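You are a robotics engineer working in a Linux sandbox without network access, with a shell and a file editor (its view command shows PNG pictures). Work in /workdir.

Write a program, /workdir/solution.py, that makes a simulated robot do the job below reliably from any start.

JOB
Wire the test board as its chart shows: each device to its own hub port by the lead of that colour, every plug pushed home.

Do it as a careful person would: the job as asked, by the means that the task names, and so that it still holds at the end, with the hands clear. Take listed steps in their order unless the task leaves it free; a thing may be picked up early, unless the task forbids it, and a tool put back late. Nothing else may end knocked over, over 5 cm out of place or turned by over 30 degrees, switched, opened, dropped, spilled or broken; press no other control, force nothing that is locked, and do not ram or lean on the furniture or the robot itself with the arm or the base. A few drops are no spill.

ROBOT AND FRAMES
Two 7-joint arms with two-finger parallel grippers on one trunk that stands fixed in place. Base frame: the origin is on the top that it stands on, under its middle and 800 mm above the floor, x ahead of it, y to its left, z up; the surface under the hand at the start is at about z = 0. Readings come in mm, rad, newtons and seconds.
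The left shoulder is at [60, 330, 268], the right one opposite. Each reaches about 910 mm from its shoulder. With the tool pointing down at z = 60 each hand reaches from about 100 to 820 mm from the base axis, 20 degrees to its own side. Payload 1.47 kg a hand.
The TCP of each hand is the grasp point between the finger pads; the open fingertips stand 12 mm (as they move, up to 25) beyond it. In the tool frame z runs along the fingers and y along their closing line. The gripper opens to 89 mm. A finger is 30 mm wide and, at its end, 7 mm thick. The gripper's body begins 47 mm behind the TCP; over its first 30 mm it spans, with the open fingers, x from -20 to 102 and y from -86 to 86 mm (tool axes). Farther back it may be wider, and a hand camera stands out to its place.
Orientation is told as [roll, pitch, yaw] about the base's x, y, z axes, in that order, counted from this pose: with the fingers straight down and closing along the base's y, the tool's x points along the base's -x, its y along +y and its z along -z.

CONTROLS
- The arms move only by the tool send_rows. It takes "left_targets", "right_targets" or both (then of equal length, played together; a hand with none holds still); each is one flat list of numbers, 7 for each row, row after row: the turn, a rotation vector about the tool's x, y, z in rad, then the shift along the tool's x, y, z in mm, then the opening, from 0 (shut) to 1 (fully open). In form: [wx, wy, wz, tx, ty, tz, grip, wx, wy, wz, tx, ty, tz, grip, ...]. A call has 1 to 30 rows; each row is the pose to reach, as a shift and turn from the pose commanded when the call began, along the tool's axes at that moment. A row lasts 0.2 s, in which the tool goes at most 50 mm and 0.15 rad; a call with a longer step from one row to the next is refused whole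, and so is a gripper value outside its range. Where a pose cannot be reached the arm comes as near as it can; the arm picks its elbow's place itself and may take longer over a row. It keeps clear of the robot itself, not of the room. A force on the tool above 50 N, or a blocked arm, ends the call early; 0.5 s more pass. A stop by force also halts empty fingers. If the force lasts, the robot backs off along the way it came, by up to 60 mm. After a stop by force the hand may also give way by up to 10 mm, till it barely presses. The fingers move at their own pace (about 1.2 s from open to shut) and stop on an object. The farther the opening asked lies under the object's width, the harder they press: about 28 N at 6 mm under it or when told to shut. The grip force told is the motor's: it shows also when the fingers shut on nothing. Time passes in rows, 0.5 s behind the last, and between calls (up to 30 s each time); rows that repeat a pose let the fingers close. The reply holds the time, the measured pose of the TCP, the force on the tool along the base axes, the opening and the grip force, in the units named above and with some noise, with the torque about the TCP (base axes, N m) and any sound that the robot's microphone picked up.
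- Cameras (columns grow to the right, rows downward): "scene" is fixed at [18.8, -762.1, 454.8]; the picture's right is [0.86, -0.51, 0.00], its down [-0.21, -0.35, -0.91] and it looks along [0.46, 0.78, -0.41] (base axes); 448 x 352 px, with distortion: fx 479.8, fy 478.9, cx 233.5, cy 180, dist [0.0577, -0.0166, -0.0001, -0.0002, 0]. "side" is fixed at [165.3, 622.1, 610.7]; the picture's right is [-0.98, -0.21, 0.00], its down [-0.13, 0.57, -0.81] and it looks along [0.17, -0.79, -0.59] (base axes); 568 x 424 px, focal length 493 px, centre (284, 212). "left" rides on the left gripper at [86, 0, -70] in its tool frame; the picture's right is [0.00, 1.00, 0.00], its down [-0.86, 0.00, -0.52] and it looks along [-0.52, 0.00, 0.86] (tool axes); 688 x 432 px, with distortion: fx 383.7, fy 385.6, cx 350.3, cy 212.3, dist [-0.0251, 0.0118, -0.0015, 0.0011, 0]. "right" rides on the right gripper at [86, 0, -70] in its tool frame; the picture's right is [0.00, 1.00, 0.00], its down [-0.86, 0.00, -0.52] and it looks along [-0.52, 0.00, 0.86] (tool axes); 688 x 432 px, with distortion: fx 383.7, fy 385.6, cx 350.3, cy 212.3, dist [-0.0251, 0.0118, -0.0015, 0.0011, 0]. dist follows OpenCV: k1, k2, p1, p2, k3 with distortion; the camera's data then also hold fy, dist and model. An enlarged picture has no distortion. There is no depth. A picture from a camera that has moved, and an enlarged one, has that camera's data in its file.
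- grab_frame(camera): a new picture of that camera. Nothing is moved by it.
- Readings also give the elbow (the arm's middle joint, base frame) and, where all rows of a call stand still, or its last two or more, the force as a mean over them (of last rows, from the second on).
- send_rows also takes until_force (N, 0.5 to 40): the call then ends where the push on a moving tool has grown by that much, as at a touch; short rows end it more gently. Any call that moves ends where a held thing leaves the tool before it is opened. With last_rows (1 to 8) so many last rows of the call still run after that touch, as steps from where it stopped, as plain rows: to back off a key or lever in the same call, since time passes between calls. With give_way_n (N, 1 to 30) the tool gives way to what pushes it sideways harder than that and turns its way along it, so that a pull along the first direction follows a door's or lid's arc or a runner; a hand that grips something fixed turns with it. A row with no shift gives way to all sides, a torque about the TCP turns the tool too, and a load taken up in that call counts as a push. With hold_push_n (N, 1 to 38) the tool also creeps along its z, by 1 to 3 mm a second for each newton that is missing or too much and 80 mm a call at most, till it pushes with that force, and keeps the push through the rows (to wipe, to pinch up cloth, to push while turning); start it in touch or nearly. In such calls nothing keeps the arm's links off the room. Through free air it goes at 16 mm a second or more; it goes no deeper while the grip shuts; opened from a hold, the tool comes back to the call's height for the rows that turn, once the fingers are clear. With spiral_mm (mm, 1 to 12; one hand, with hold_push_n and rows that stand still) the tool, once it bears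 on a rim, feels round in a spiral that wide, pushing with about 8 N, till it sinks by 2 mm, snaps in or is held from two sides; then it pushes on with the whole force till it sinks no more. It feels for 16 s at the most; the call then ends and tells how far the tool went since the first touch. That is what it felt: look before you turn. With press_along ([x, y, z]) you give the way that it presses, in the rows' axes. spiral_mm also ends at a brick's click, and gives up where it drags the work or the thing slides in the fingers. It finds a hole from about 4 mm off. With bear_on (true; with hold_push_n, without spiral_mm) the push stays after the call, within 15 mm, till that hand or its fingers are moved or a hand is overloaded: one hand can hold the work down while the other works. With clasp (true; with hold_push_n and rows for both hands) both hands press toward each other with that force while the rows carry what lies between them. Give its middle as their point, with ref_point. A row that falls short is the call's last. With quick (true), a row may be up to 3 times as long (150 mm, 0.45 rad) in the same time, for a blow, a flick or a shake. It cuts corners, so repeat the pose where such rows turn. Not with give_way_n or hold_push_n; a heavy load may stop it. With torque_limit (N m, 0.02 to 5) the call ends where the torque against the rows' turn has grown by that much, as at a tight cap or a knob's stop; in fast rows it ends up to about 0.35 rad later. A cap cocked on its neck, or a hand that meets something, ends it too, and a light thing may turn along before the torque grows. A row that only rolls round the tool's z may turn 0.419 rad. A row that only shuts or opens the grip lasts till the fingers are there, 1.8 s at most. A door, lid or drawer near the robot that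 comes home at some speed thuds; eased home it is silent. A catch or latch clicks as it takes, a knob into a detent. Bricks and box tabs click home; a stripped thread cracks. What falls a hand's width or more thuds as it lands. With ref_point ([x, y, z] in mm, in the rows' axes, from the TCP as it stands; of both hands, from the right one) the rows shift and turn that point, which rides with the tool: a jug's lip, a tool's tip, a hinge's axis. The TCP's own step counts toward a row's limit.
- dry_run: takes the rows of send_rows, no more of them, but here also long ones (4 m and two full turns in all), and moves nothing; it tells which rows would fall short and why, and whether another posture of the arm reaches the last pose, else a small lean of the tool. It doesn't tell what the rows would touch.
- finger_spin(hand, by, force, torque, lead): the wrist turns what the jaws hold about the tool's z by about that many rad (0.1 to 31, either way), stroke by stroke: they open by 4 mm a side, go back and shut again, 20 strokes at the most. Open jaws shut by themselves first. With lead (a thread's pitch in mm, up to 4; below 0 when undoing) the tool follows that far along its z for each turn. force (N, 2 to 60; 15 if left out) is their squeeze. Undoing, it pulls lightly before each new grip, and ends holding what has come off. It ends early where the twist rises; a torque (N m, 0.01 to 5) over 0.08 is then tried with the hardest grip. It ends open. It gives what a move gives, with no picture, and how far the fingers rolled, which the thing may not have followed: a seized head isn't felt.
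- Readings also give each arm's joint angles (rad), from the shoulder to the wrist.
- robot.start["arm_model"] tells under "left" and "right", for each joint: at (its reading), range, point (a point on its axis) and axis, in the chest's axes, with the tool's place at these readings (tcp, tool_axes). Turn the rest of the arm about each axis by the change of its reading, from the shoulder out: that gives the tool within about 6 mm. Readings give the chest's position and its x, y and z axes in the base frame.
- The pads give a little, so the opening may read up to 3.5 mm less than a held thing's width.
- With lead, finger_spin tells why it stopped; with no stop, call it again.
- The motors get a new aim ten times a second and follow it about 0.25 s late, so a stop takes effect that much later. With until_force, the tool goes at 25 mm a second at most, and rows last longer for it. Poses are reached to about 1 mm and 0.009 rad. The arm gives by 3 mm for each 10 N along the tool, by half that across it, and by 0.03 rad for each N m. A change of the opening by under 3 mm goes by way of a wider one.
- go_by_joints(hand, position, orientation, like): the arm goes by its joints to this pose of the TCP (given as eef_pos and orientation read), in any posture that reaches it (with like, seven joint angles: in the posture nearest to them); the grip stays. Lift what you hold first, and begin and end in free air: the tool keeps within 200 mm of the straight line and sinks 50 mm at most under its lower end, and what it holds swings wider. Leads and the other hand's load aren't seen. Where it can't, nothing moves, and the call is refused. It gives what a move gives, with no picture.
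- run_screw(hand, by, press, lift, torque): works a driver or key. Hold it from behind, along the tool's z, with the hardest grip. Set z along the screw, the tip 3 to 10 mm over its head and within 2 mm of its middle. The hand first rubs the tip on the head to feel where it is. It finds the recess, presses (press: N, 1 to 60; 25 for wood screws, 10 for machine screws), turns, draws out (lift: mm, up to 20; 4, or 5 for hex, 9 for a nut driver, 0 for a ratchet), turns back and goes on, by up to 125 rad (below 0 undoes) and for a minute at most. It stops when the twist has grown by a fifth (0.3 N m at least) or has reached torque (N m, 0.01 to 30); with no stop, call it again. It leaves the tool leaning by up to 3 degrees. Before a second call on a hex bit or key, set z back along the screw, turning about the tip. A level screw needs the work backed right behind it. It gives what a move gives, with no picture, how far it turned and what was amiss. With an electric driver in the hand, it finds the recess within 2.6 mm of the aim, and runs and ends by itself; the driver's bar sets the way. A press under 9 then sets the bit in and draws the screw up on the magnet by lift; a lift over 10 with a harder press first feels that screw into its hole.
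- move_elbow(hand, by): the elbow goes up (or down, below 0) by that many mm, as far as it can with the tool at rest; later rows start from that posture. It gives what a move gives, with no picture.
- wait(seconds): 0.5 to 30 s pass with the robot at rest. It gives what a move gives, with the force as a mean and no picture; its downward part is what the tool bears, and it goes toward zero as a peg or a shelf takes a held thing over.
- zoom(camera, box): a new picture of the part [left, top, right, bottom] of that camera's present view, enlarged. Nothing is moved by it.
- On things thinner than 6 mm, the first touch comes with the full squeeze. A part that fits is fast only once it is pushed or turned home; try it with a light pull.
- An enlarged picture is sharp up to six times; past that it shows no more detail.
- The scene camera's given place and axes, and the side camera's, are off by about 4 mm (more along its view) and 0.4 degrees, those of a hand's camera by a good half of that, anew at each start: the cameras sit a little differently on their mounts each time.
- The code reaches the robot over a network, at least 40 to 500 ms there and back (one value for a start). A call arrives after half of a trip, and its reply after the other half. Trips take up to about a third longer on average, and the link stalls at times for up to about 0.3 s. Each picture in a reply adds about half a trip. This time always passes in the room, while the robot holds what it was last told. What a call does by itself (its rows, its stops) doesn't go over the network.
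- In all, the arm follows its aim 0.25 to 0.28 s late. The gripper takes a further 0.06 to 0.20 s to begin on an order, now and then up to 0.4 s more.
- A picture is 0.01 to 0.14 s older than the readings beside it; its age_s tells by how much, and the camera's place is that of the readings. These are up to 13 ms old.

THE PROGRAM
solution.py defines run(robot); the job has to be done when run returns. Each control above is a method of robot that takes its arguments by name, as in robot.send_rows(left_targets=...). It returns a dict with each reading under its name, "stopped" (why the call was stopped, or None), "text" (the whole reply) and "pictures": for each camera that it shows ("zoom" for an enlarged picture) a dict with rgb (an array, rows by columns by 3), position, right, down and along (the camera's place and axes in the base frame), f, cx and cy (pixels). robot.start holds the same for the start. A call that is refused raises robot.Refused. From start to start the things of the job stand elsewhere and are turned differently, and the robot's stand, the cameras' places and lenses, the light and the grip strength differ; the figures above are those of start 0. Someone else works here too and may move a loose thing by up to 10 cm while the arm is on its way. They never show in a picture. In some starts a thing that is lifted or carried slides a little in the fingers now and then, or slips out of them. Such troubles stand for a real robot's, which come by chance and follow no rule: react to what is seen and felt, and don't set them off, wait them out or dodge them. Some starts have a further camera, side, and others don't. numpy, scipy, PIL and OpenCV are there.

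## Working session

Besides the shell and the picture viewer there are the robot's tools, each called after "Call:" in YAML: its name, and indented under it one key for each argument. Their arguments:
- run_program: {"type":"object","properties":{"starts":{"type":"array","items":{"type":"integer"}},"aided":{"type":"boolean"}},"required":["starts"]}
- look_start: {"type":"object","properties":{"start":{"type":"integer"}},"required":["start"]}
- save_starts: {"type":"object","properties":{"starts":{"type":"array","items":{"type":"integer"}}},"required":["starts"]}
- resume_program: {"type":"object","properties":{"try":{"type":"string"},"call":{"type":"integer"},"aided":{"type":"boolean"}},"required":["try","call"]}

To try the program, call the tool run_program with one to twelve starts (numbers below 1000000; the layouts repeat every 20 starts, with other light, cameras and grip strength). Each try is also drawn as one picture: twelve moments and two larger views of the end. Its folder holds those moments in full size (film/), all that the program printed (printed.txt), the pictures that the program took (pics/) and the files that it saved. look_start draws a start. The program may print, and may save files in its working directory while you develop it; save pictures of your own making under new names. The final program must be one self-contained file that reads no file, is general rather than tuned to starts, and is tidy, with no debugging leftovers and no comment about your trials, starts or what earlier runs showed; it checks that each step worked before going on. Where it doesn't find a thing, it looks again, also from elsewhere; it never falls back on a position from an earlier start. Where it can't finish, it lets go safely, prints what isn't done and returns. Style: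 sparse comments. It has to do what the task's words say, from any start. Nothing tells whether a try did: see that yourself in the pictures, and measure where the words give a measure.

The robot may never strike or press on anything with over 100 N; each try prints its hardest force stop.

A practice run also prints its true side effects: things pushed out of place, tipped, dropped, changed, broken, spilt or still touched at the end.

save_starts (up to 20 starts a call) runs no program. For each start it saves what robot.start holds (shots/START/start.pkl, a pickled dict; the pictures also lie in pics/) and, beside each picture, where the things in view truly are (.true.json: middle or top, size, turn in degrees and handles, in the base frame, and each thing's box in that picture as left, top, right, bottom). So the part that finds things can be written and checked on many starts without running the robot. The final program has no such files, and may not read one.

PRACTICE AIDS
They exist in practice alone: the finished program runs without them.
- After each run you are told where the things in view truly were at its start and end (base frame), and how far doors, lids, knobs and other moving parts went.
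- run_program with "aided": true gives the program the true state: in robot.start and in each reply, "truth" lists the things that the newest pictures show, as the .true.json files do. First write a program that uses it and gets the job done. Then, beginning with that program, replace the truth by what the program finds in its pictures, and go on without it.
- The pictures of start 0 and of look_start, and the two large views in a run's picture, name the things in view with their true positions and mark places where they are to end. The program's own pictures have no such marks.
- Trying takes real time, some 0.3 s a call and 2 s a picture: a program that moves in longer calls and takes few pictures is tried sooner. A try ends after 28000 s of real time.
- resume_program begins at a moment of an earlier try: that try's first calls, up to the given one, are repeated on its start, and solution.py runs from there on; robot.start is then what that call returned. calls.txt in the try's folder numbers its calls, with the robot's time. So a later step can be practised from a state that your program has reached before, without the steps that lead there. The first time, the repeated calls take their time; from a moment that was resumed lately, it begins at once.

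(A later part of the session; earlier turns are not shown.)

View /workdir/v/m_right1.png

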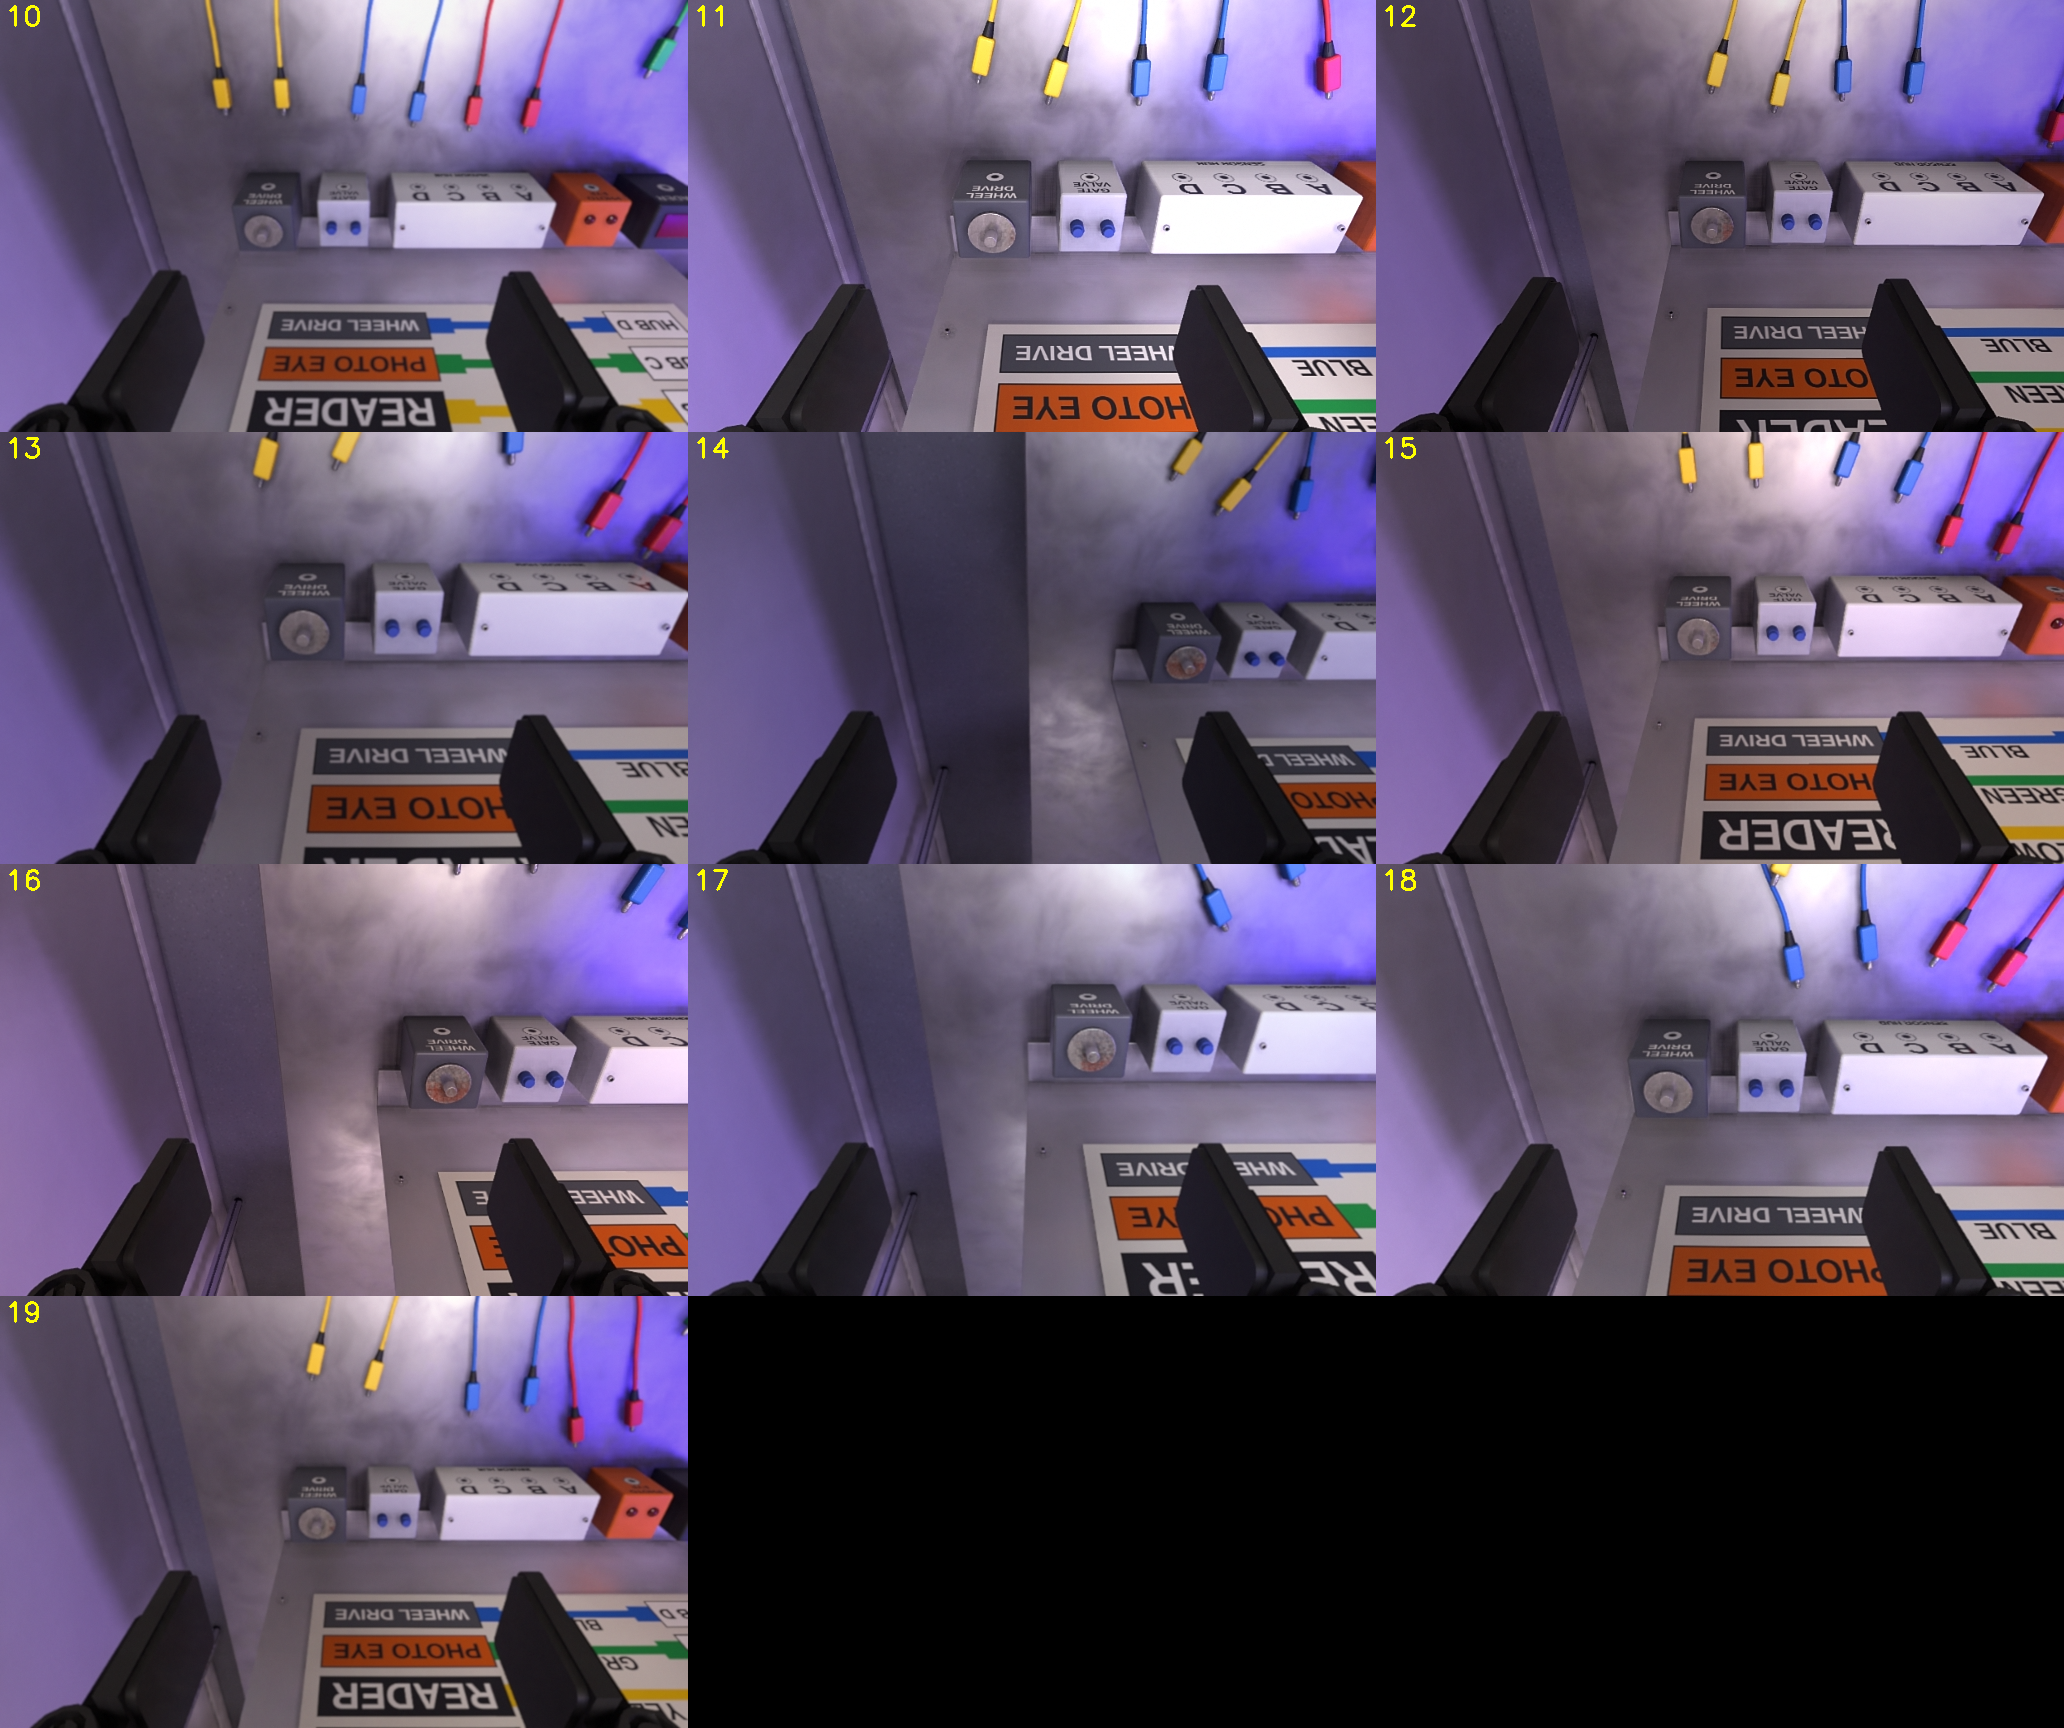

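```bash
cd /workdir; cat > dev/lib0.py <<'E'
import numpy as np, pickle, time
from scipy.spatial.transform import Rotation as Rot
R0 = np.diag([-1., 1., -1.])
def rot(roll=0, pitch=0, yaw=0):
    return Rot.from_euler('xyz', [roll, pitch, yaw]).as_matrix() @ R0
class Bot:
    def __init__(s, robot):
        s.r = robot; s.last = robot.start; s.g = {'left': 1., 'right': 1.}; s.n = 0
        for h in s.g: s.g[h]=float(np.clip(s.last[h+'_grip_width']/89,0,1))
    def pose(s, h):
        return np.array(s.last[h + '_eef_pos'], float), rot(*s.last[h + '_orientation'])
    def move(s, h, p=None, R=None, g=None, step=40., hold=0, **kw):
        p0, Rc = s.pose(h)
        p = p0 if p is None else np.array(p, float)
        R = Rc if R is None else R
        if g is not None: s.g[h] = g
        d = Rc.T @ (p - p0); w = Rot.from_matrix(Rc.T @ R).as_rotvec()
        n = int(max(1, np.ceil(np.linalg.norm(d) / step), np.ceil(np.linalg.norm(w) / .13)))
        n = min(n,30-hold)
        rows = [list(w * k / n) + list(d * k / n) + [s.g[h]] for k in range(1, n + 1)]
        rows += [rows[-1]] * hold
        s.last = s.r.send_rows(**{h + '_targets': [float(v) for r in rows for v in r]}, **kw)
        L=s.last
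        print('move',h,np.round(p,1),'->',L[h+'_eef_pos'],L[h+'_orientation'],'F',L[h+'_wrist_force'],'w',L[h+'_grip_width'],L[h+'_finger_force'],'t',L['t'],L['stopped'],list(L['pictures']))
        return s.last
    def snap(s, cam, name, box=None):
        r = s.r.grab_frame(camera=cam) if box is None else s.r.zoom(camera=cam, box=box)
        pic = r['pictures'][cam if box is None else 'zoom']
        pickle.dump((pic, {k: v for k, v in s.last.items() if k != 'pictures'}), open(name + '.pkl', 'wb'))
        return pic
E
cat > dev/e1.py <<'E'
def run(robot):
    b=Bot(robot)
    import os; print(os.getcwd(), os.listdir('.'))
    b.move('left',[330,250,330],rot())
    print(b.last['text'])
    b.move('right',[330,-60,300],rot())
    b.snap('right','a1')
    b.move('right',[330,-60,200],rot(0,-0.7,0))
    b.snap('right','a2')
    b.move('right',[380,-60,130],rot(0,-0.3,0))
    b.snap('right','a3')
    b.move('right',[400,-60,80],rot(0,0,0))
    b.snap('right','a4')
    p=b.snap('right','a4z',[260,150,440,270]); print({k:(v.shape if k=='rgb' else v) for k,v in p.items()})
    b.move('right',[400,-230,80],rot(0,0,0))
    b.snap('right','a5')
    b.move('right',[400,-245,60],rot(0,0,0),g=0.16,hold=5)
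    b.snap('right','a6')
    b.move('right',[400,-245,10],rot(0,0,0),until_force=3,step=3)
    print(b.last['text'])
    b.snap('right','a7')
    b.move('right',[400,-245,60],rot(0,0,0))
    b.move('right',[400,-245,60],rot(0,0,0),g=0.35,hold=3)
    b.move('right',[430,-245,60],rot(0,0,0))
    b.move('right',[430,-245,10],rot(0,0,0),until_force=3,step=3)
    b.move('right',[400,-245,100],rot(0,0,0))
    b.move('right',[250,-150,330],rot(0,0.35,0),g=1)
    b.snap('right','a8')
    b.snap('side','a9')
E
cat dev/lib0.py dev/e1.py > solution.py
```

```text
(no output)
```

Call:
run_program:
  starts: [0]

```text
start 0: the program ran to its end; ended at 31 s after 24 calls; force stops 0; side effects: none; picture: runs/002_start0/film.png
truly, at the start (base frame, mm): green lead middle [210.0, 193.0, 3.0]; green plug middle [338.0, 163.0, 7.0], turned -118.0 degrees; green plug middle [308.0, 106.0, 7.0], turned -118.0 degrees; red lead middle [212.0, -13.0, 5.0]; red plug middle [334.0, 17.0, 7.0], turned -95.0 degrees; red plug middle [342.0, -48.0, 7.0], turned -90.0 degrees; blue lead middle [238.0, -72.0, 3.0]; blue plug middle [365.0, -91.0, 7.0], turned -117.0 degrees; blue plug middle [342.0, -155.0, 7.0], turned -111.0 degrees; yellow lead middle [266.0, -226.0, 3.0]; yellow plug middle [396.0, -213.0, 7.0], turned -98.0 degrees; yellow plug middle [387.0, -277.0, 7.0], turned -98.0 degrees; blue chip capsule middle [162.0, 215.0, 6.0], turned 180.0 degrees
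truly, at the end (base frame, mm): green lead middle [210.0, 193.0, 3.0]; green plug middle [338.0, 163.0, 7.0], turned -118.0 degrees; green plug middle [308.0, 106.0, 7.0], turned -118.0 degrees; red lead middle [212.0, -13.0, 5.0]; red plug middle [334.0, 17.0, 7.0], turned -95.0 degrees; red plug middle [342.0, -48.0, 7.0], turned -90.0 degrees; blue lead middle [238.0, -72.0, 3.0]; blue plug middle [365.0, -91.0, 7.0], turned -117.0 degrees; blue plug middle [342.0, -155.0, 7.0], turned -111.0 degrees; yellow lead middle [265.0, -226.0, 3.0]; yellow plug middle [394.0, -213.0, 7.0], turned -100.0 degrees; yellow plug middle [387.0, -277.0, 7.0], turned -98.0 degrees; blue chip capsule middle [162.0, 215.0, 6.0], turned 180.0 degrees; carrier leaflet middle [449.0, 520.0, 133.0], turned -90.0 degrees
, 5.162e-01]), 'along': array([ 5.162e-01, -1.000e-04, -8.564e-01]), 'f': 1389.2, 'cx': 345.3, 'cy': 224.6, 'age_s': 0.038, 'rgb': (433, 688, 3)}
move right [ 400. -230.   80.] -> [399.4, -230.1, 79.7] [0.003, 0.0, 0.002] F [0.1, 0.6, 0.6] w 88.9 0.1 t 12.7 None []
move right [ 400. -245.   60.] -> [400.1, -245.4, 60.6] [-0.002, -0.003, -0.002] F [0.1, 0.7, -0.4] w 13.7 0.0 t 15.1 None []
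move right [ 400. -245.   10.] -> [399.5, -244.5, 25.3] [-0.002, -0.003, 0.0] F [0.8, 0.6, 0.5] w 13.7 0.2 t 18.9 stopped in row 14 (right hand): the force on the tool changed by as much as was asked; the commanded pose now lies on the row's line, as far along as the tool got []
t: 18.9
left_eef_pos: [329.7, 250.8, 329.8]
left_orientation: [0.0, 0.0, 0.0]
left_wrist_force: [0.5, 0.1, 0.0]
left_moment: [-0.04, -0.02, 0.05]
left_grip_width: 88.8
left_finger_force: 0.1
left_joint angles: [0.408, -0.681, -0.084, 2.335, -0.054, 1.485, -2.796]
left_elbow: [-68.8, 393.5, 531.0]
right_eef_pos: [399.5, -244.5, 25.3]
right_orientation: [-0.002, -0.003, 0.0]
right_wrist_force: [0.8, 0.6, 0.5]
right_moment: [0.0, 0.01, -0.02]
right_grip_width: 13.7
right_finger_force: 0.2
right_joint angles: [1.203, 0.098, -0.918, 2.683, 0.192, 0.403, -3.032]
right_elbow: [119.6, -289.6, 555.8]
right joints allow a turn about the tool's z of: [6.283, 0.0]
chest position: [-0.2, 0.0, 268.0]
chest axes: [[1.0, 0.0, 0.0], [0.0, 1.0, 0.0], [0.0, 0.0, 1.0]]
stopped in row 14 (right hand): the force on the tool changed by as much as was asked; the commanded pose now lies on the row's line, as far along as the tool got
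move right [ 400. -245.   60.] -> [399.8, -246.3, 59.4] [0.003, 0.002, 0.0] F [0.0, 0.0, -0.1] w 13.7 0.0 t 20.2 None []
move right [ 400. -245.   60.] -> [400.6, -245.6, 60.3] [0.003, 0.003, -0.002] F [-0.2, 0.6, 0.3] w 30.8 0.1 t 21.8 None []
move right [ 430. -245.   60.] -> [429.7, -244.2, 60.2] [-0.002, -0.001, -0.002] F [0.2, -0.4, 0.4] w 30.8 0.0 t 22.8 None []
move right [ 430. -245.   10.] -> [430.5, -244.5, 24.9] [-0.002, -0.003, -0.002] F [0.2, -0.5, 1.0] w 30.8 0.0 t 26.3 stopped in row 14 (right hand): the force on the tool changed by as much as was asked; the commanded pose now lies on the row's line, as far along as the tool got []
move right [ 400. -245.  100.] -> [400.0, -245.0, 100.8] [-0.004, 0.004, 0.005] F [-0.8, 0.1, -1.0] w 30.8 0.0 t 27.8 None []
move right [ 250. -150.  330.] -> [248.7, -150.7, 328.0] [0.004, 0.344, 0.005] F [0.0, 0.5, -0.2] w 88.7 0.1 t 30.1 None []
```

```bash
cd /workdir; ls runs/002_start0 runs/002_start0/pics; head -c 3500 runs/002_start0/printed.txt; cat runs/002_start0/calls.txt | head -30
```

```text
runs/002_start0:
a1.pkl
a2.pkl
a3.pkl
a4.pkl
a4z.pkl
a5.pkl
a6.pkl
a7.pkl
a8.pkl
a9.pkl
calls.txt
film
film.png
pics
printed.txt
solution.py

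runs/002_start0/pics:
000_left.json
000_left.png
000_right.json
000_right.png
000_scene.json
000_scene.png
000_side.json
000_side.png
003_right.json
003_right.png
006_right.json
006_right.png
008_right.json
008_right.png
010_right.json
010_right.png
011_zoom.json
011_zoom.png
014_right.json
014_right.png
016_right.json
016_right.png
019_right.json
019_right.png
027_right.json
027_right.png
028_side.json
028_side.png
/workdir/runs/002_start0 ['.link', 'solution.py', 'printed.txt', 'pics']
move left [330. 250. 330.] -> [329.7, 250.8, 329.9] [-0.002, -0.002, 0.0] F [-0.2, -0.8, 0.7] w 88.8 0.0 t 1.9 None []
t: 1.9
left_eef_pos: [329.7, 250.8, 329.9]
left_orientation: [-0.002, -0.002, 0.0]
left_wrist_force: [-0.2, -0.8, 0.7]
left_moment: [-0.01, 0.02, 0.01]
left_grip_width: 88.8
left_finger_force: 0.0
left_joint angles: [0.408, -0.682, -0.084, 2.335, -0.052, 1.484, -2.796]
left_elbow: [-71.8, 391.0, 530.0]
right_eef_pos: [354.9, -297.0, 340.0]
right_orientation: [0.0, 0.0, 0.0]
right_wrist_force: [-0.6, -0.4, 0.3]
right_moment: [0.02, 0.0, -0.02]
right_grip_width: 88.9
right_finger_force: 0.1
right_joint angles: [1.244, -0.922, -0.672, 2.229, -0.524, 1.695, -2.416]
right_elbow: [25.6, -539.9, 477.2]
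left joints allow a turn about the tool's z of: [1.745, -6.283]
chest position: [-0.2, 0.0, 268.0]
chest axes: [[1.0, 0.0001, 0.0], [-0.0001, 1.0, 0.0], [0.0, 0.0, 1.0]]
move right [330. -60. 300.] -> [331.4, -59.3, 301.2] [-0.002, 0.0, -0.002] F [0.1, 0.3, 0.1] w 88.9 0.1 t 4.2 None []
move right [330. -60. 200.] -> [328.9, -60.4, 199.4] [0.007, -0.696, 0.0] F [-0.4, 0.2, 1.1] w 88.9 0.0 t 6.6 None []
move right [380. -60. 130.] -> [380.0, -59.9, 130.0] [-0.005, -0.305, -0.003] F [-0.3, 0.3, -0.5] w 88.9 0.1 t 8.5 None []
move right [400. -60.  80.] -> [401.0, -59.8, 79.3] [0.0, 0.002, 0.002] F [0.3, 0.0, 1.0] w 88.9 0.1 t 10.2 None []
{'position': array([314.4, -59.8, 150. ]), 'right': array([-3.e-04,  1.e+00, -4.e-04]), 'down': array([8.564e-01, 4.000e-04, 5.162e-01]), 'along': array([ 5.162e-01, -1.000e-04, -8.564e-01]), 'f': 1389.2, 'cx': 345.3, 'cy': 224.6, 'age_s': 0.038, 'rgb': (433, 688, 3)}
move right [ 400. -230.   80.] -> [399.4, -230.1, 79.7] [0.003, 0.0, 0.002] F [0.1, 0.6, 0.6] w 88.9 0.1 t 12.7 None []
move right [ 400. -245.   60.] -> [400.1, -245.4, 60.6] [-0.002, -0.003, -0.002] F [0.1, 0.7, -0.4] w 13.7 0.0 t 15.1 None []
move right [ 400. -245.   10.] -> [399.5, -244.5, 25.3] [-0.002, -0.003, 0.0] F [0.8, 0.6, 0.5] w 13.7 0.2 t 18.9 stopped in row 14 (right hand): the force on the tool changed by as much as was asked; the commanded pose now lies on the row's line, as far along as the tool got []
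t: 18.9
left_eef_pos: [329.7, 250.8, 329.8]
left_orientation: [0.0, 0.0, 0.0]
left_wrist_force: [0.5, 0.1, 0.0]
left_moment: [-0.04, -0.02, 0.05]
left_grip_width: 88.8
left_finger_force: 0.1
left_joint angles: [0.408, -0.681, -0.084, 2.335, -0.054, 1.485, -2.796]
left_elbow: [-68.8, 393.5, 531.0]
right_eef_pos: [399.5, -244.5, 25.3]
right_orientation: [-0.002, -0.003, 0.0]
right_wrist_force: [0.8, 0.6, 0.5]
right_moment: [0.0, 0.01, -0.02]
right_grip_width: 13.7
right_finger_force: 0.2
right_joint angles: [1.203, 0.098, -0.918, 2.683, 0.192, 0.403, -3.032]
right_elbow: [119.6, -289.6, 555.8]
right joints allow a turn about the tool's z of: [6.283, 0.0]
chest position: [-0.2, 0.0, 268.0]
chest axes: [[1.0, 0.0, 0.0], [0.0, 1.0, 0.0], [0.0, 0.0, 1.0]]
stopped in row 14 (right hand): the force on the tool changed by as much as was asked; the commanded pose now lies on the row's line, as far along as the tool got
move right [ 400. -245.   60.] -> [399.8, -246.3, 59.4] [0.003, 0.002, 0.0] F [0.0, 0.0, -0.1] w 13.7 0.0 t 20.2 None []
move right [ 400. -245.   60.] -> [400.6, -245.6, 60.3] [0.003, 0.003, -0.002] F [-0.2, 0.6, 0.3] w 30.8 0.1 t 21.8 None []
move right [ 430. -245.   60.] -> [429.7, -244.2, 60.2] [-0.002, -0.001, -0.002] F [0.2, -0.4, 0.1 1.9 s send_rows
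2 4.2 s send_rows
3 4.4 s grab_frame
4 6.6 s send_rows
5 6.8 s grab_frame
6 8.5 s send_rows
7 8.8 s grab_frame
8 10.2 s send_rows
9 10.5 s grab_frame
10 10.8 s zoom
11 12.7 s send_rows
12 13.0 s grab_frame
13 15.1 s send_rows
14 15.3 s grab_frame
15 18.9 s send_rows
16 19.1 s grab_frame
17 20.2 s send_rows
18 21.8 s send_rows
19 22.8 s send_rows
20 26.3 s send_rows
21 27.8 s send_rows
22 30.1 s send_rows
23 30.4 s grab_frame
24 30.8 s grab_frame
```

```bash
cd /workdir; cat > dev/show.py <<'E'
import sys,cv2,numpy as np
# usage: show.py out cols scale files...
out,cols,sc=sys.argv[1],int(sys.argv[2]),float(sys.argv[3])
ims=[cv2.imread(f) for f in sys.argv[4:]]
H,W=ims[0].shape[:2]
r=[]
for f,i in zip(sys.argv[4:],ims):
    k=min(W/i.shape[1],H/i.shape[0])*sc
    i=cv2.resize(i,None,fx=k,fy=k,interpolation=cv2.INTER_AREA if k<1 else cv2.INTER_CUBIC)
    c=np.zeros((int(H*sc)+1,int(W*sc)+1,3),np.uint8); c[:i.shape[0],:i.shape[1]]=i[:c.shape[0],:c.shape[1]]
    cv2.putText(c,f.split('/')[-1][:-4],(3,14),0,0.5,(0,255,255),1); r.append(c)
while len(r)%cols: r.append(r[0]*0)
cv2.imwrite(out,np.vstack([np.hstack(r[i:i+cols]) for i in range(0,len(r),cols)]))
E
P=runs/002_start0/pics; python3 dev/show.py v/a.png 2 1 $P/003_right.png $P/006_right.png $P/008_right.png $P/010_right.png $P/011_zoom.png $P/014_right.png $P/019_right.png $P/027_right.png
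```

```text
(no output)
```

View /workdir/v/a.png

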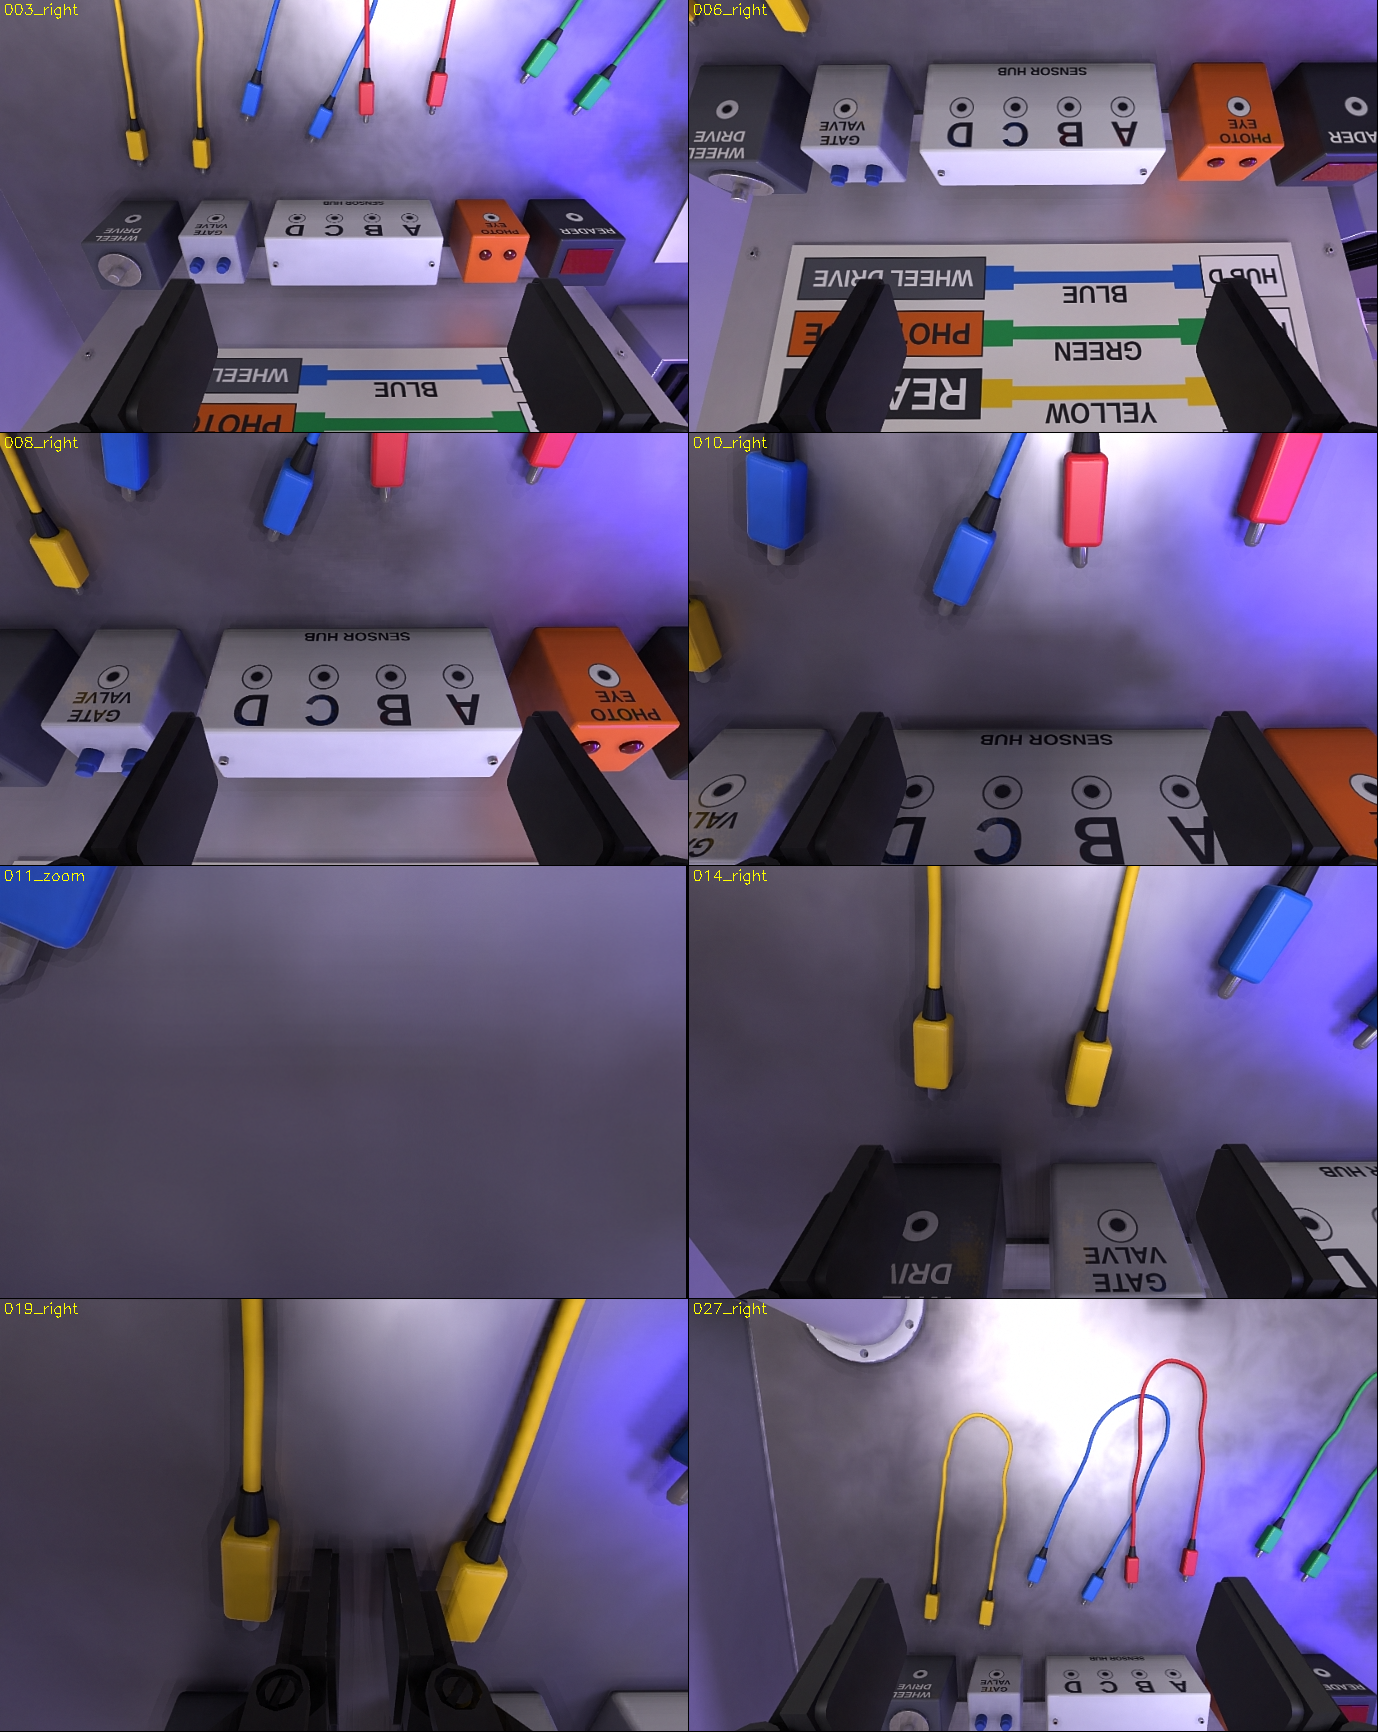

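```bash
cd /workdir; cat > dev/vis0.py <<'E'
import numpy as np, cv2, pickle
class Cam:
    def __init__(s,p):
        s.rgb=p['rgb']; s.c=np.array(p['position'],float)
        R=np.array([p['right'],p['down'],p['along']],float); u,_,vt=np.linalg.svd(R); s.R=u@vt
        s.K=np.array([[p['f'],0,p['cx']],[0,p.get('fy',p['f']),p['cy']],[0,0,1.]])
        s.d=np.array(p.get('dist',[0]*5),float)
    def proj(s,P):
        P=np.asarray(P,float); q=(P-s.c)@s.R.T
        x,y=q[...,0]/q[...,2],q[...,1]/q[...,2]; r=x*x+y*y; k1,k2,p1,p2,k3=s.d
        g=1+r*(k1+r*(k2+r*k3))
        xd=x*g+2*p1*x*y+p2*(r+2*x*x); yd=y*g+p1*(r+2*y*y)+2*p2*x*y
        return np.stack([s.K[0,0]*xd+s.K[0,2],s.K[1,1]*yd+s.K[1,2]],-1)
    def ray(s,uv):
        n=cv2.undistortPoints(np.array(uv,float).reshape(-1,1,2),s.K,s.d).reshape(-1,2)
        d=np.c_[n,np.ones(len(n))]@s.R
        return d/np.linalg.norm(d,axis=1,keepdims=True)
    def hit(s,uv,ax,val):
        d=s.ray(uv); return s.c+d*((val-s.c[ax])/d[:,ax])[:,None]
    def sample(s,P):
        uv=s.proj(P).astype(np.float32); return cv2.remap(s.rgb,uv[...,0],uv[...,1],cv2.INTER_LINEAR)
def tri(cs,uvs):
    A=np.zeros((3,3));b=np.zeros(3)
    for c,uv in zip(cs,uvs):
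        d=c.ray([uv])[0]; M=np.eye(3)-np.outer(d,d); A+=M; b+=M@c.c
    P=np.linalg.solve(A,b); return P,[np.round(c.proj(P)-uv,1) for c,uv in zip(cs,uvs)]
def load(f):
    p,l=pickle.load(open(f,'rb')); return Cam(p),l
E
cat > dev/t1.py <<'E'
import sys; sys.path.insert(0,'dev')
from vis0 import *
C={k:load(f'runs/002_start0/{k}.pkl')[0] for k in ['a1','a2','a3','a4','a5','a6','a7','a8']}
def ref(c,uv,r=5):
    g=c.rgb.astype(float).mean(2); u,v=map(int,uv)
    for _ in range(3):
        w=g[v-r:v+r+1,u-r:u+r+1]; m=np.clip((w.min()+np.percentile(w,80))/2-w,0,None)
        yy,xx=np.mgrid[-r:r+1,-r:r+1]; x=u+(m*xx).sum()/m.sum(); y=v+(m*yy).sum()/m.sum(); u,v=int(round(x)),int(round(y))
    return np.array([x,y])
obs={'A':{'a1':(409,218),'a2':(433,106),'a3':(457,243),'a4':(491,358)},
'B':{'a1':(371,218),'a2':(380,106),'a3':(390,243),'a4':(402,358)},
'C':{'a1':(334,218),'a2':(326,107),'a3':(324,243),'a4':(313,358)},
'D':{'a1':(296,218),'a2':(272,107),'a3':(257,243),'a4':(225,358)},
'gate':{'a1':(216,217),'a2':(156,108),'a3':(113,244),'a4':(33,357),'a5':(428,359)},
'wheel':{'a1':(133,218),'a2':(37,109),'a5':(231,359)},
'photo':{'a1':(491,217),'a2':(549,106),'a3':(603,242)}}
for n,o in obs.items():
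    cs=[C[k] for k in o]; uv=[ref(C[k],v,{'a1':2,'a2':5,'a3':6}.get(k,8)) for k,v in o.items()]
    P,e=tri(cs,uv); print(n,np.round(P,1),e)
X=float(sys.argv[1])
ys=np.arange(200,-340,-.4); zs=np.arange(100,-20,-.4)
P=np.stack(np.broadcast_arrays(X,ys[None,:],zs[:,None]),-1)
ims=[C[k].sample(P) for k in ['a1','a2','a3']]
cv2.imwrite('v/a.png',np.vstack(ims)[:,:,::-1])
E
python3 dev/t1.py 475
```

```text
A [4.508e+02 1.000e-01 4.090e+01] [array([0.1, 0.1]), array([0.7, 2.2]), array([-0.4, -0.4]), array([-1.5, -3.4])]
B [451.1 -38.   40.8] [array([0.3, 0.2]), array([0.5, 2.2]), array([-0.5, -0.5]), array([-1.2, -3.4])]
C [451.7 -76.   40.4] [array([0.1, 0.3]), array([0.6, 2.1]), array([-0.3, -0.5]), array([-0.6, -3.5])]
D [ 452.1 -114.5   40.1] [array([0.2, 0.4]), array([0.3, 2. ]), array([-0.4, -0.6]), array([ 0. , -3.4])]
gate [ 450.8 -196.7   41.8] [array([-0.2,  0.1]), array([1. , 2.6]), array([-0.,  0.]), array([ 0.4, -2.8]), array([-0.5, -1.9])]
wheel [ 450.8 -281.9   41.4] [array([ 0.1, -0.1]), array([1., 2.]), array([-0.5, -3. ])]
photo [451.6  83.9  39.5] [array([-0.2,  0. ]), array([0.8, 1.3]), array([-1.1, -1.5])]
```

```bash
cd /workdir; cat >> dev/t1.py <<'E'
from scipy.optimize import least_squares
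from scipy.spatial.transform import Rotation as Rot
import copy
O=[(i,k,ref(C[k],v,{'a1':2,'a2':5,'a3':6}.get(k,8))) for i,(n,o) in enumerate(obs.items()) for k,v in o.items()]
def fix(c,x):
    c=copy.copy(c); c.c=c.c+x[:3]@c.R; c.R=Rot.from_rotvec(x[3:6]/100).as_matrix()@c.R; return c
def res(x):
    P=x[6:].reshape(-1,3); cc={k:fix(c,x) for k,c in C.items()}
    return np.r_[np.concatenate([(cc[k].proj(P[i])-uv)/.3 for i,k,uv in O]),x[:3]/2.5,x[3:6]/.4]
x0=np.r_[np.zeros(6),np.array([[451,y,40] for y in [0,-38,-76,-114,-196,-282,84]]).ravel()]
r=least_squares(res,x0); print(np.round(r.x[:6],2)); print(np.round(r.x[6:].reshape(-1,3),2)); print(np.round(r.fun*.3,1))
print(np.round(np.sqrt(np.diag(np.linalg.inv(r.jac.T@r.jac))),2))
X=r.x[6]
P=np.stack(np.broadcast_arrays(X,ys[None,:],zs[:,None]),-1)
ims=[fix(C[k],r.x).sample(P) for k in ['a1','a2','a3']]
cv2.imwrite('v/a.png',np.vstack(ims)[:,:,::-1])
E
python3 dev/t1.py 475 | tail -22
```

```text
A [4.508e+02 1.000e-01 4.090e+01] [array([0.1, 0.1]), array([0.7, 2.2]), array([-0.4, -0.4]), array([-1.5, -3.4])]
B [451.1 -38.   40.8] [array([0.3, 0.2]), array([0.5, 2.2]), array([-0.5, -0.5]), array([-1.2, -3.4])]
C [451.7 -76.   40.4] [array([0.1, 0.3]), array([0.6, 2.1]), array([-0.3, -0.5]), array([-0.6, -3.5])]
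D [ 452.1 -114.5   40.1] [array([0.2, 0.4]), array([0.3, 2. ]), array([-0.4, -0.6]), array([ 0. , -3.4])]
gate [ 450.8 -196.7   41.8] [array([-0.2,  0.1]), array([1. , 2.6]), array([-0.,  0.]), array([ 0.4, -2.8]), array([-0.5, -1.9])]
wheel [ 450.8 -281.9   41.4] [array([ 0.1, -0.1]), array([1., 2.]), array([-0.5, -3. ])]
photo [451.6  83.9  39.5] [array([-0.2,  0. ]), array([0.8, 1.3]), array([-1.1, -1.5])]
[-0.09  0.45  3.49  0.51 -0.05 -0.33]
[[ 4.5364e+02 -9.0000e-02  4.0850e+01]
 [ 4.5368e+02 -3.7960e+01  4.0720e+01]
 [ 4.5416e+02 -7.5860e+01  4.0330e+01]
 [ 4.5432e+02 -1.1402e+02  4.0080e+01]
 [ 4.5394e+02 -1.9670e+02  4.0350e+01]
 [ 4.5378e+02 -2.8160e+02  4.0400e+01]
 [ 4.5407e+02  8.2860e+01  4.0770e+01]]
[ 0.1 -0.1  0.3  0.1 -0.1 -0.1 -0.1  0.1  0.3 -0.1  0.2  0.1 -0.2 -0.2
 -0.1  0.1  0.1  0.   0.3  0.  -0.1 -0.1 -0.1  0.1  0.3  0.1  0.1 -0.
 -0.3 -0.3  0.1  0.2 -0.5  0.1  0.2  0.  -0.2 -0.1  0.1  0.2  0.1 -0.3
 -0.4  0.2  0.   0.1  0.1 -0.2 -0.1 -0.   0.3  0.2 -0.2 -0.1 -0.   0.1
  0.4  0.4 -0.  -0.2]
[2.49 0.42 0.19 0.08 0.06 0.06 0.75 2.51 0.5  0.81 2.5  0.58 0.8  2.5
 0.59 0.72 2.51 0.52 0.36 2.5  0.33 0.43 2.51 0.53 0.65 2.55 0.52]
```

View /workdir/v/a.png

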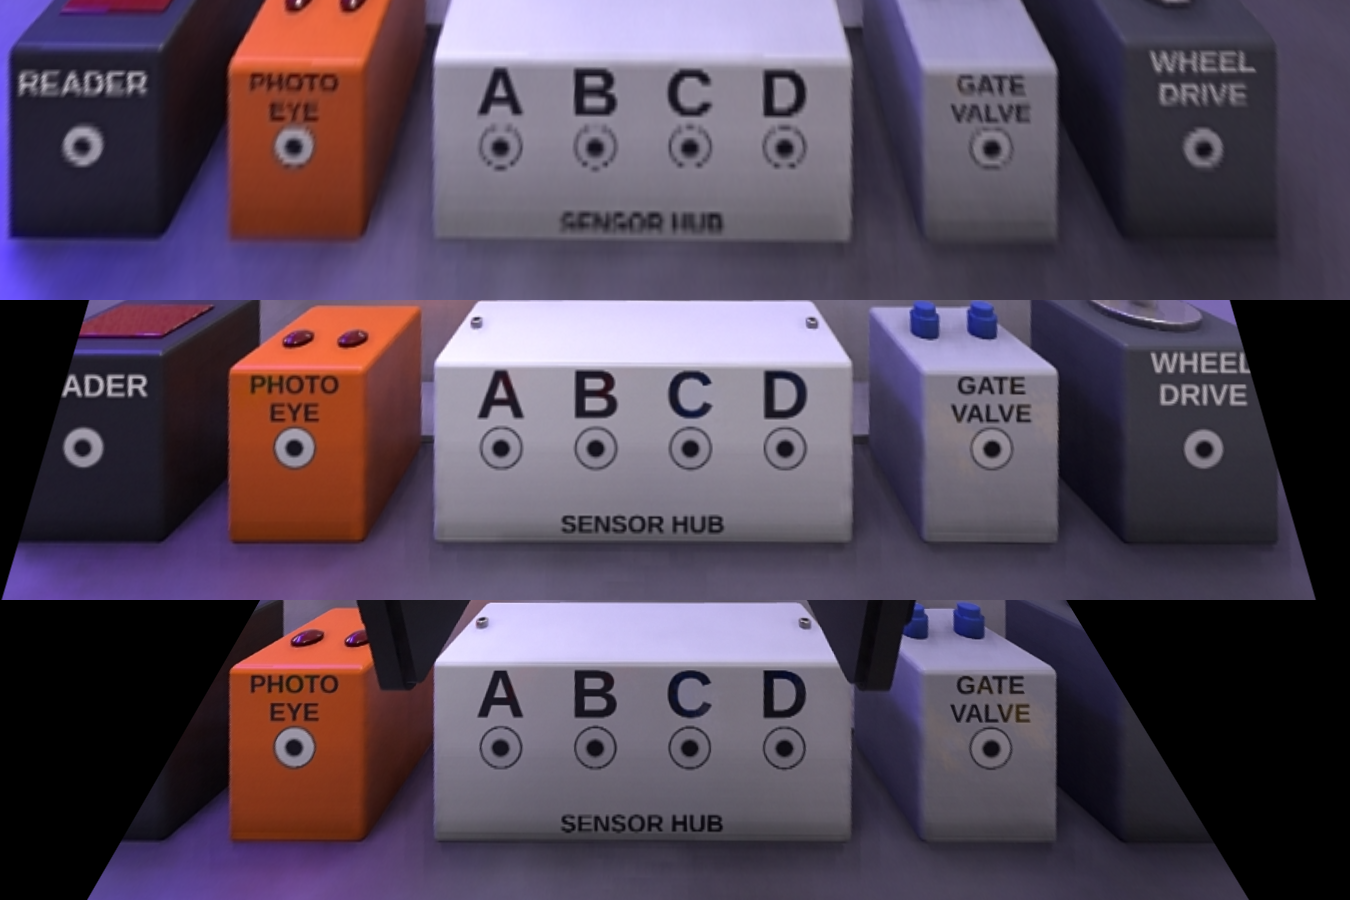

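```bash
cd /workdir; cat > dev/e2.py <<'E'
def fine(b,h,p,R,**kw):
    b.move(h,p,R,**kw)
    for _ in range(2):
        if np.linalg.norm(b.pose(h)[0]-p)>.3: b.move(h,p,R,hold=1)
def run(robot):
    b=Bot(robot); h='right'
    b.move('left',[300,300,330],rot())
    yaw=np.radians(-8); c=np.array([387,-277,7.]); u=np.array([np.cos(yaw),np.sin(yaw),0])
    R=rot(0,0,yaw)
    b.move(h,c+[0,0,120],R,g=.35)
    b.move(h,c+[50,0,40]+[0,0,60],rot(0,0.5,yaw))
    p=b.snap(h,'b0')
    b.move(h,c+[0,0,60],R)
    b.snap(h,'b1')
    fine(b,h,c-u*3+[0,0,20.5],R)
    b.snap(h,'b2')
    b.move(h,g=0,hold=3)
    print(b.last['text'])
    b.snap(h,'b3')
    b.move(h,c+[0,0,80],R)
    b.snap(h,'b4'); b.snap(h,'b4z',[250,220,450,380])
    R=rot()
    fine(b,h,[415,-281.7,61],R)
    b.snap(h,'b5'); b.snap(h,'b5z',[250,220,450,380])
    b.move('left',[400,-60,140],rot(-.9,0,-1.57)@np.eye(3)) if 0 else None
    b.snap('scene','b5s',[250,200,400,320])
    for x in range(420,446,2):
        r=b.move(h,[x,-281.7,61],R,hold=2)
        if 'sound' in r['text'] or 'click' in r['text']: print(r['text'], list(r))
        if abs(r[h+'_wrist_force'][0])>22: break
    b.snap(h,'b6'); b.snap(h,'b6z',[250,220,450,380]); b.snap('scene','b6s',[250,200,400,320])
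    x1=b.pose(h)[0][0]
    for k in range(1,14):
        r=b.move(h,[x1-k*1.5,-281.7,61],R,hold=2)
        if 'sound' in r['text'] or 'click' in r['text']: print(r['text'])
E
cat dev/lib0.py dev/e2.py > solution.py
```

```text
(no output)
```

Call:
run_program:
  starts: [0]

```text
start 0: the program ran to its end; ended at 51 s after 45 calls; force stops 0; side effects: tb yellow lead b is still touched; picture: runs/003_start0/film.png
truly, at the start (base frame, mm): green lead middle [210.0, 193.0, 3.0]; green plug middle [338.0, 163.0, 7.0], turned -118.0 degrees; green plug middle [308.0, 106.0, 7.0], turned -118.0 degrees; red lead middle [212.0, -13.0, 5.0]; red plug middle [334.0, 17.0, 7.0], turned -95.0 degrees; red plug middle [342.0, -48.0, 7.0], turned -90.0 degrees; blue lead middle [238.0, -72.0, 3.0]; blue plug middle [365.0, -91.0, 7.0], turned -117.0 degrees; blue plug middle [342.0, -155.0, 7.0], turned -111.0 degrees; yellow lead middle [266.0, -226.0, 3.0]; yellow plug middle [396.0, -213.0, 7.0], turned -98.0 degrees; yellow plug middle [387.0, -277.0, 7.0], turned -98.0 degrees; blue chip capsule middle [162.0, 215.0, 6.0], turned 180.0 degrees
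truly, at the end (base frame, mm): green lead middle [210.0, 193.0, 3.0]; green plug middle [338.0, 163.0, 7.0], turned -118.0 degrees; green plug middle [308.0, 106.0, 7.0], turned -118.0 degrees; red lead middle [212.0, -13.0, 5.0]; red plug middle [334.0, 17.0, 7.0], turned -95.0 degrees; red plug middle [342.0, -48.0, 7.0], turned -90.0 degrees; blue lead middle [238.0, -72.0, 3.0]; blue plug middle [365.0, -91.0, 7.0], turned -117.0 degrees; blue plug middle [342.0, -155.0, 7.0], turned -111.0 degrees; yellow lead middle [280.0, -260.0, 14.0]; yellow plug middle [398.0, -213.0, 7.0], turned -89.0 degrees; yellow plug middle [411.0, -282.0, 41.0], turned -90.0 degrees; carrier leaflet middle [449.0, 520.0, 133.0], turned -90.0 degrees; blue chip capsule middle [162.0, 215.0, 6.0], turned 180.0 degrees
 [-0.004, 0.004, -0.005] F [0.0, 0.3, -0.1] w 14.0 27.6 t 24.4 None []
move right [ 424.  -281.7   61. ] -> [423.8, -281.9, 60.6] [0.0, -0.009, 0.003] F [0.5, -0.2, -0.3] w 14.0 28.2 t 25.7 None []
move right [ 426.  -281.7   61. ] -> [426.5, -281.8, 60.7] [-0.004, 0.003, -0.005] F [0.0, -1.0, 0.0] w 14.0 27.9 t 27.1 None []
move right [ 428.  -281.7   61. ] -> [426.6, -281.3, 60.3] [0.004, 0.002, 0.004] F [-2.1, 0.5, 0.5] w 14.0 28.2 t 28.5 None []
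move right [ 430.  -281.7   61. ] -> [427.0, -281.3, 60.1] [0.003, 0.008, 0.005] F [-9.4, -1.0, 1.5] w 14.0 27.7 t 29.9 None []
move right [ 432.  -281.7   61. ] -> [427.2, -281.3, 59.8] [-0.005, 0.012, -0.004] F [-15.6, -0.5, 2.4] w 14.0 28.1 t 31.2 None []
move right [ 434.  -281.7   61. ] -> [427.5, -281.5, 59.6] [-0.002, 0.012, 0.002] F [-31.5, -2.1, 7.7] w 14.0 28.5 t 32.6 None []
move right [ 426.  -281.7   61. ] -> [427.3, -281.6, 59.5] [0.0, 0.005, 0.002] F [-26.1, -0.1, -0.4] w 14.0 27.8 t 35.0 None []
move right [ 424.5 -281.7   61. ] -> [431.2, -284.8, 59.8] [0.0, -0.01, -0.01] F [-8.3, -4.1, -12.2] w 14.0 28.0 t 36.4 None []
move right [ 423.  -281.7   61. ] -> [429.6, -284.7, 62.9] [-0.003, -0.014, -0.009] F [5.7, -5.2, -14.8] w 14.0 28.2 t 37.8 None []
move right [ 421.5 -281.7   61. ] -> [421.8, -276.9, 66.3] [0.007, -0.014, 0.018] F [0.5, -1.1, 0.7] w 14.0 27.8 t 39.1 None []
move right [ 420.  -281.7   61. ] -> [420.1, -281.5, 61.2] [0.004, -0.001, 0.0] F [-1.1, 0.4, 0.7] w 14.0 27.8 t 40.5 None []
move right [ 418.5 -281.7   61. ] -> [418.8, -281.8, 61.2] [-0.003, 0.002, 0.0] F [-0.1, -0.3, -0.1] w 14.0 27.8 t 41.8 None []
move right [ 417.  -281.7   61. ] -> [416.8, -281.4, 60.1] [-0.003, 0.002, 0.0] F [-0.5, 0.6, -0.5] w 14.0 28.1 t 43.2 None []
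move right [ 415.5 -281.7   61. ] -> [415.4, -281.9, 61.2] [0.004, -0.002, 0.0] F [1.2, -0.1, 0.3] w 14.0 27.5 t 44.5 None []
move right [ 414.  -281.7   61. ] -> [414.2, -281.5, 61.0] [0.004, -0.002, 0.0] F [0.0, -0.5, 0.1] w 14.0 27.5 t 45.9 None []
move right [ 412.5 -281.7   61. ] -> [412.4, -282.2, 60.9] [-0.003, 0.002, 0.0] F [-0.5, 0.4, 0.0] w 14.0 27.4 t 47.2 None []
move right [ 411.  -281.7   61. ] -> [411.7, -281.7, 60.9] [-0.003, 0.002, 0.0] F [0.4, -0.8, -0.1] w 14.0 27.6 t 48.6 None []
move right [ 409.5 -281.7   61. ] -> [408.8, -281.6, 61.3] [0.004, -0.004, 0.0] F [-0.3, 0.2, -0.3] w 14.0 27.7 t 49.9 None []
move right [ 408.  -281.7   61. ] -> [407.8, -281.8, 61.1] [-0.005, 0.002, 0.0] F [-0.4, -0.2, -0.7] w 14.0 28.1 t 51.3 None []
```

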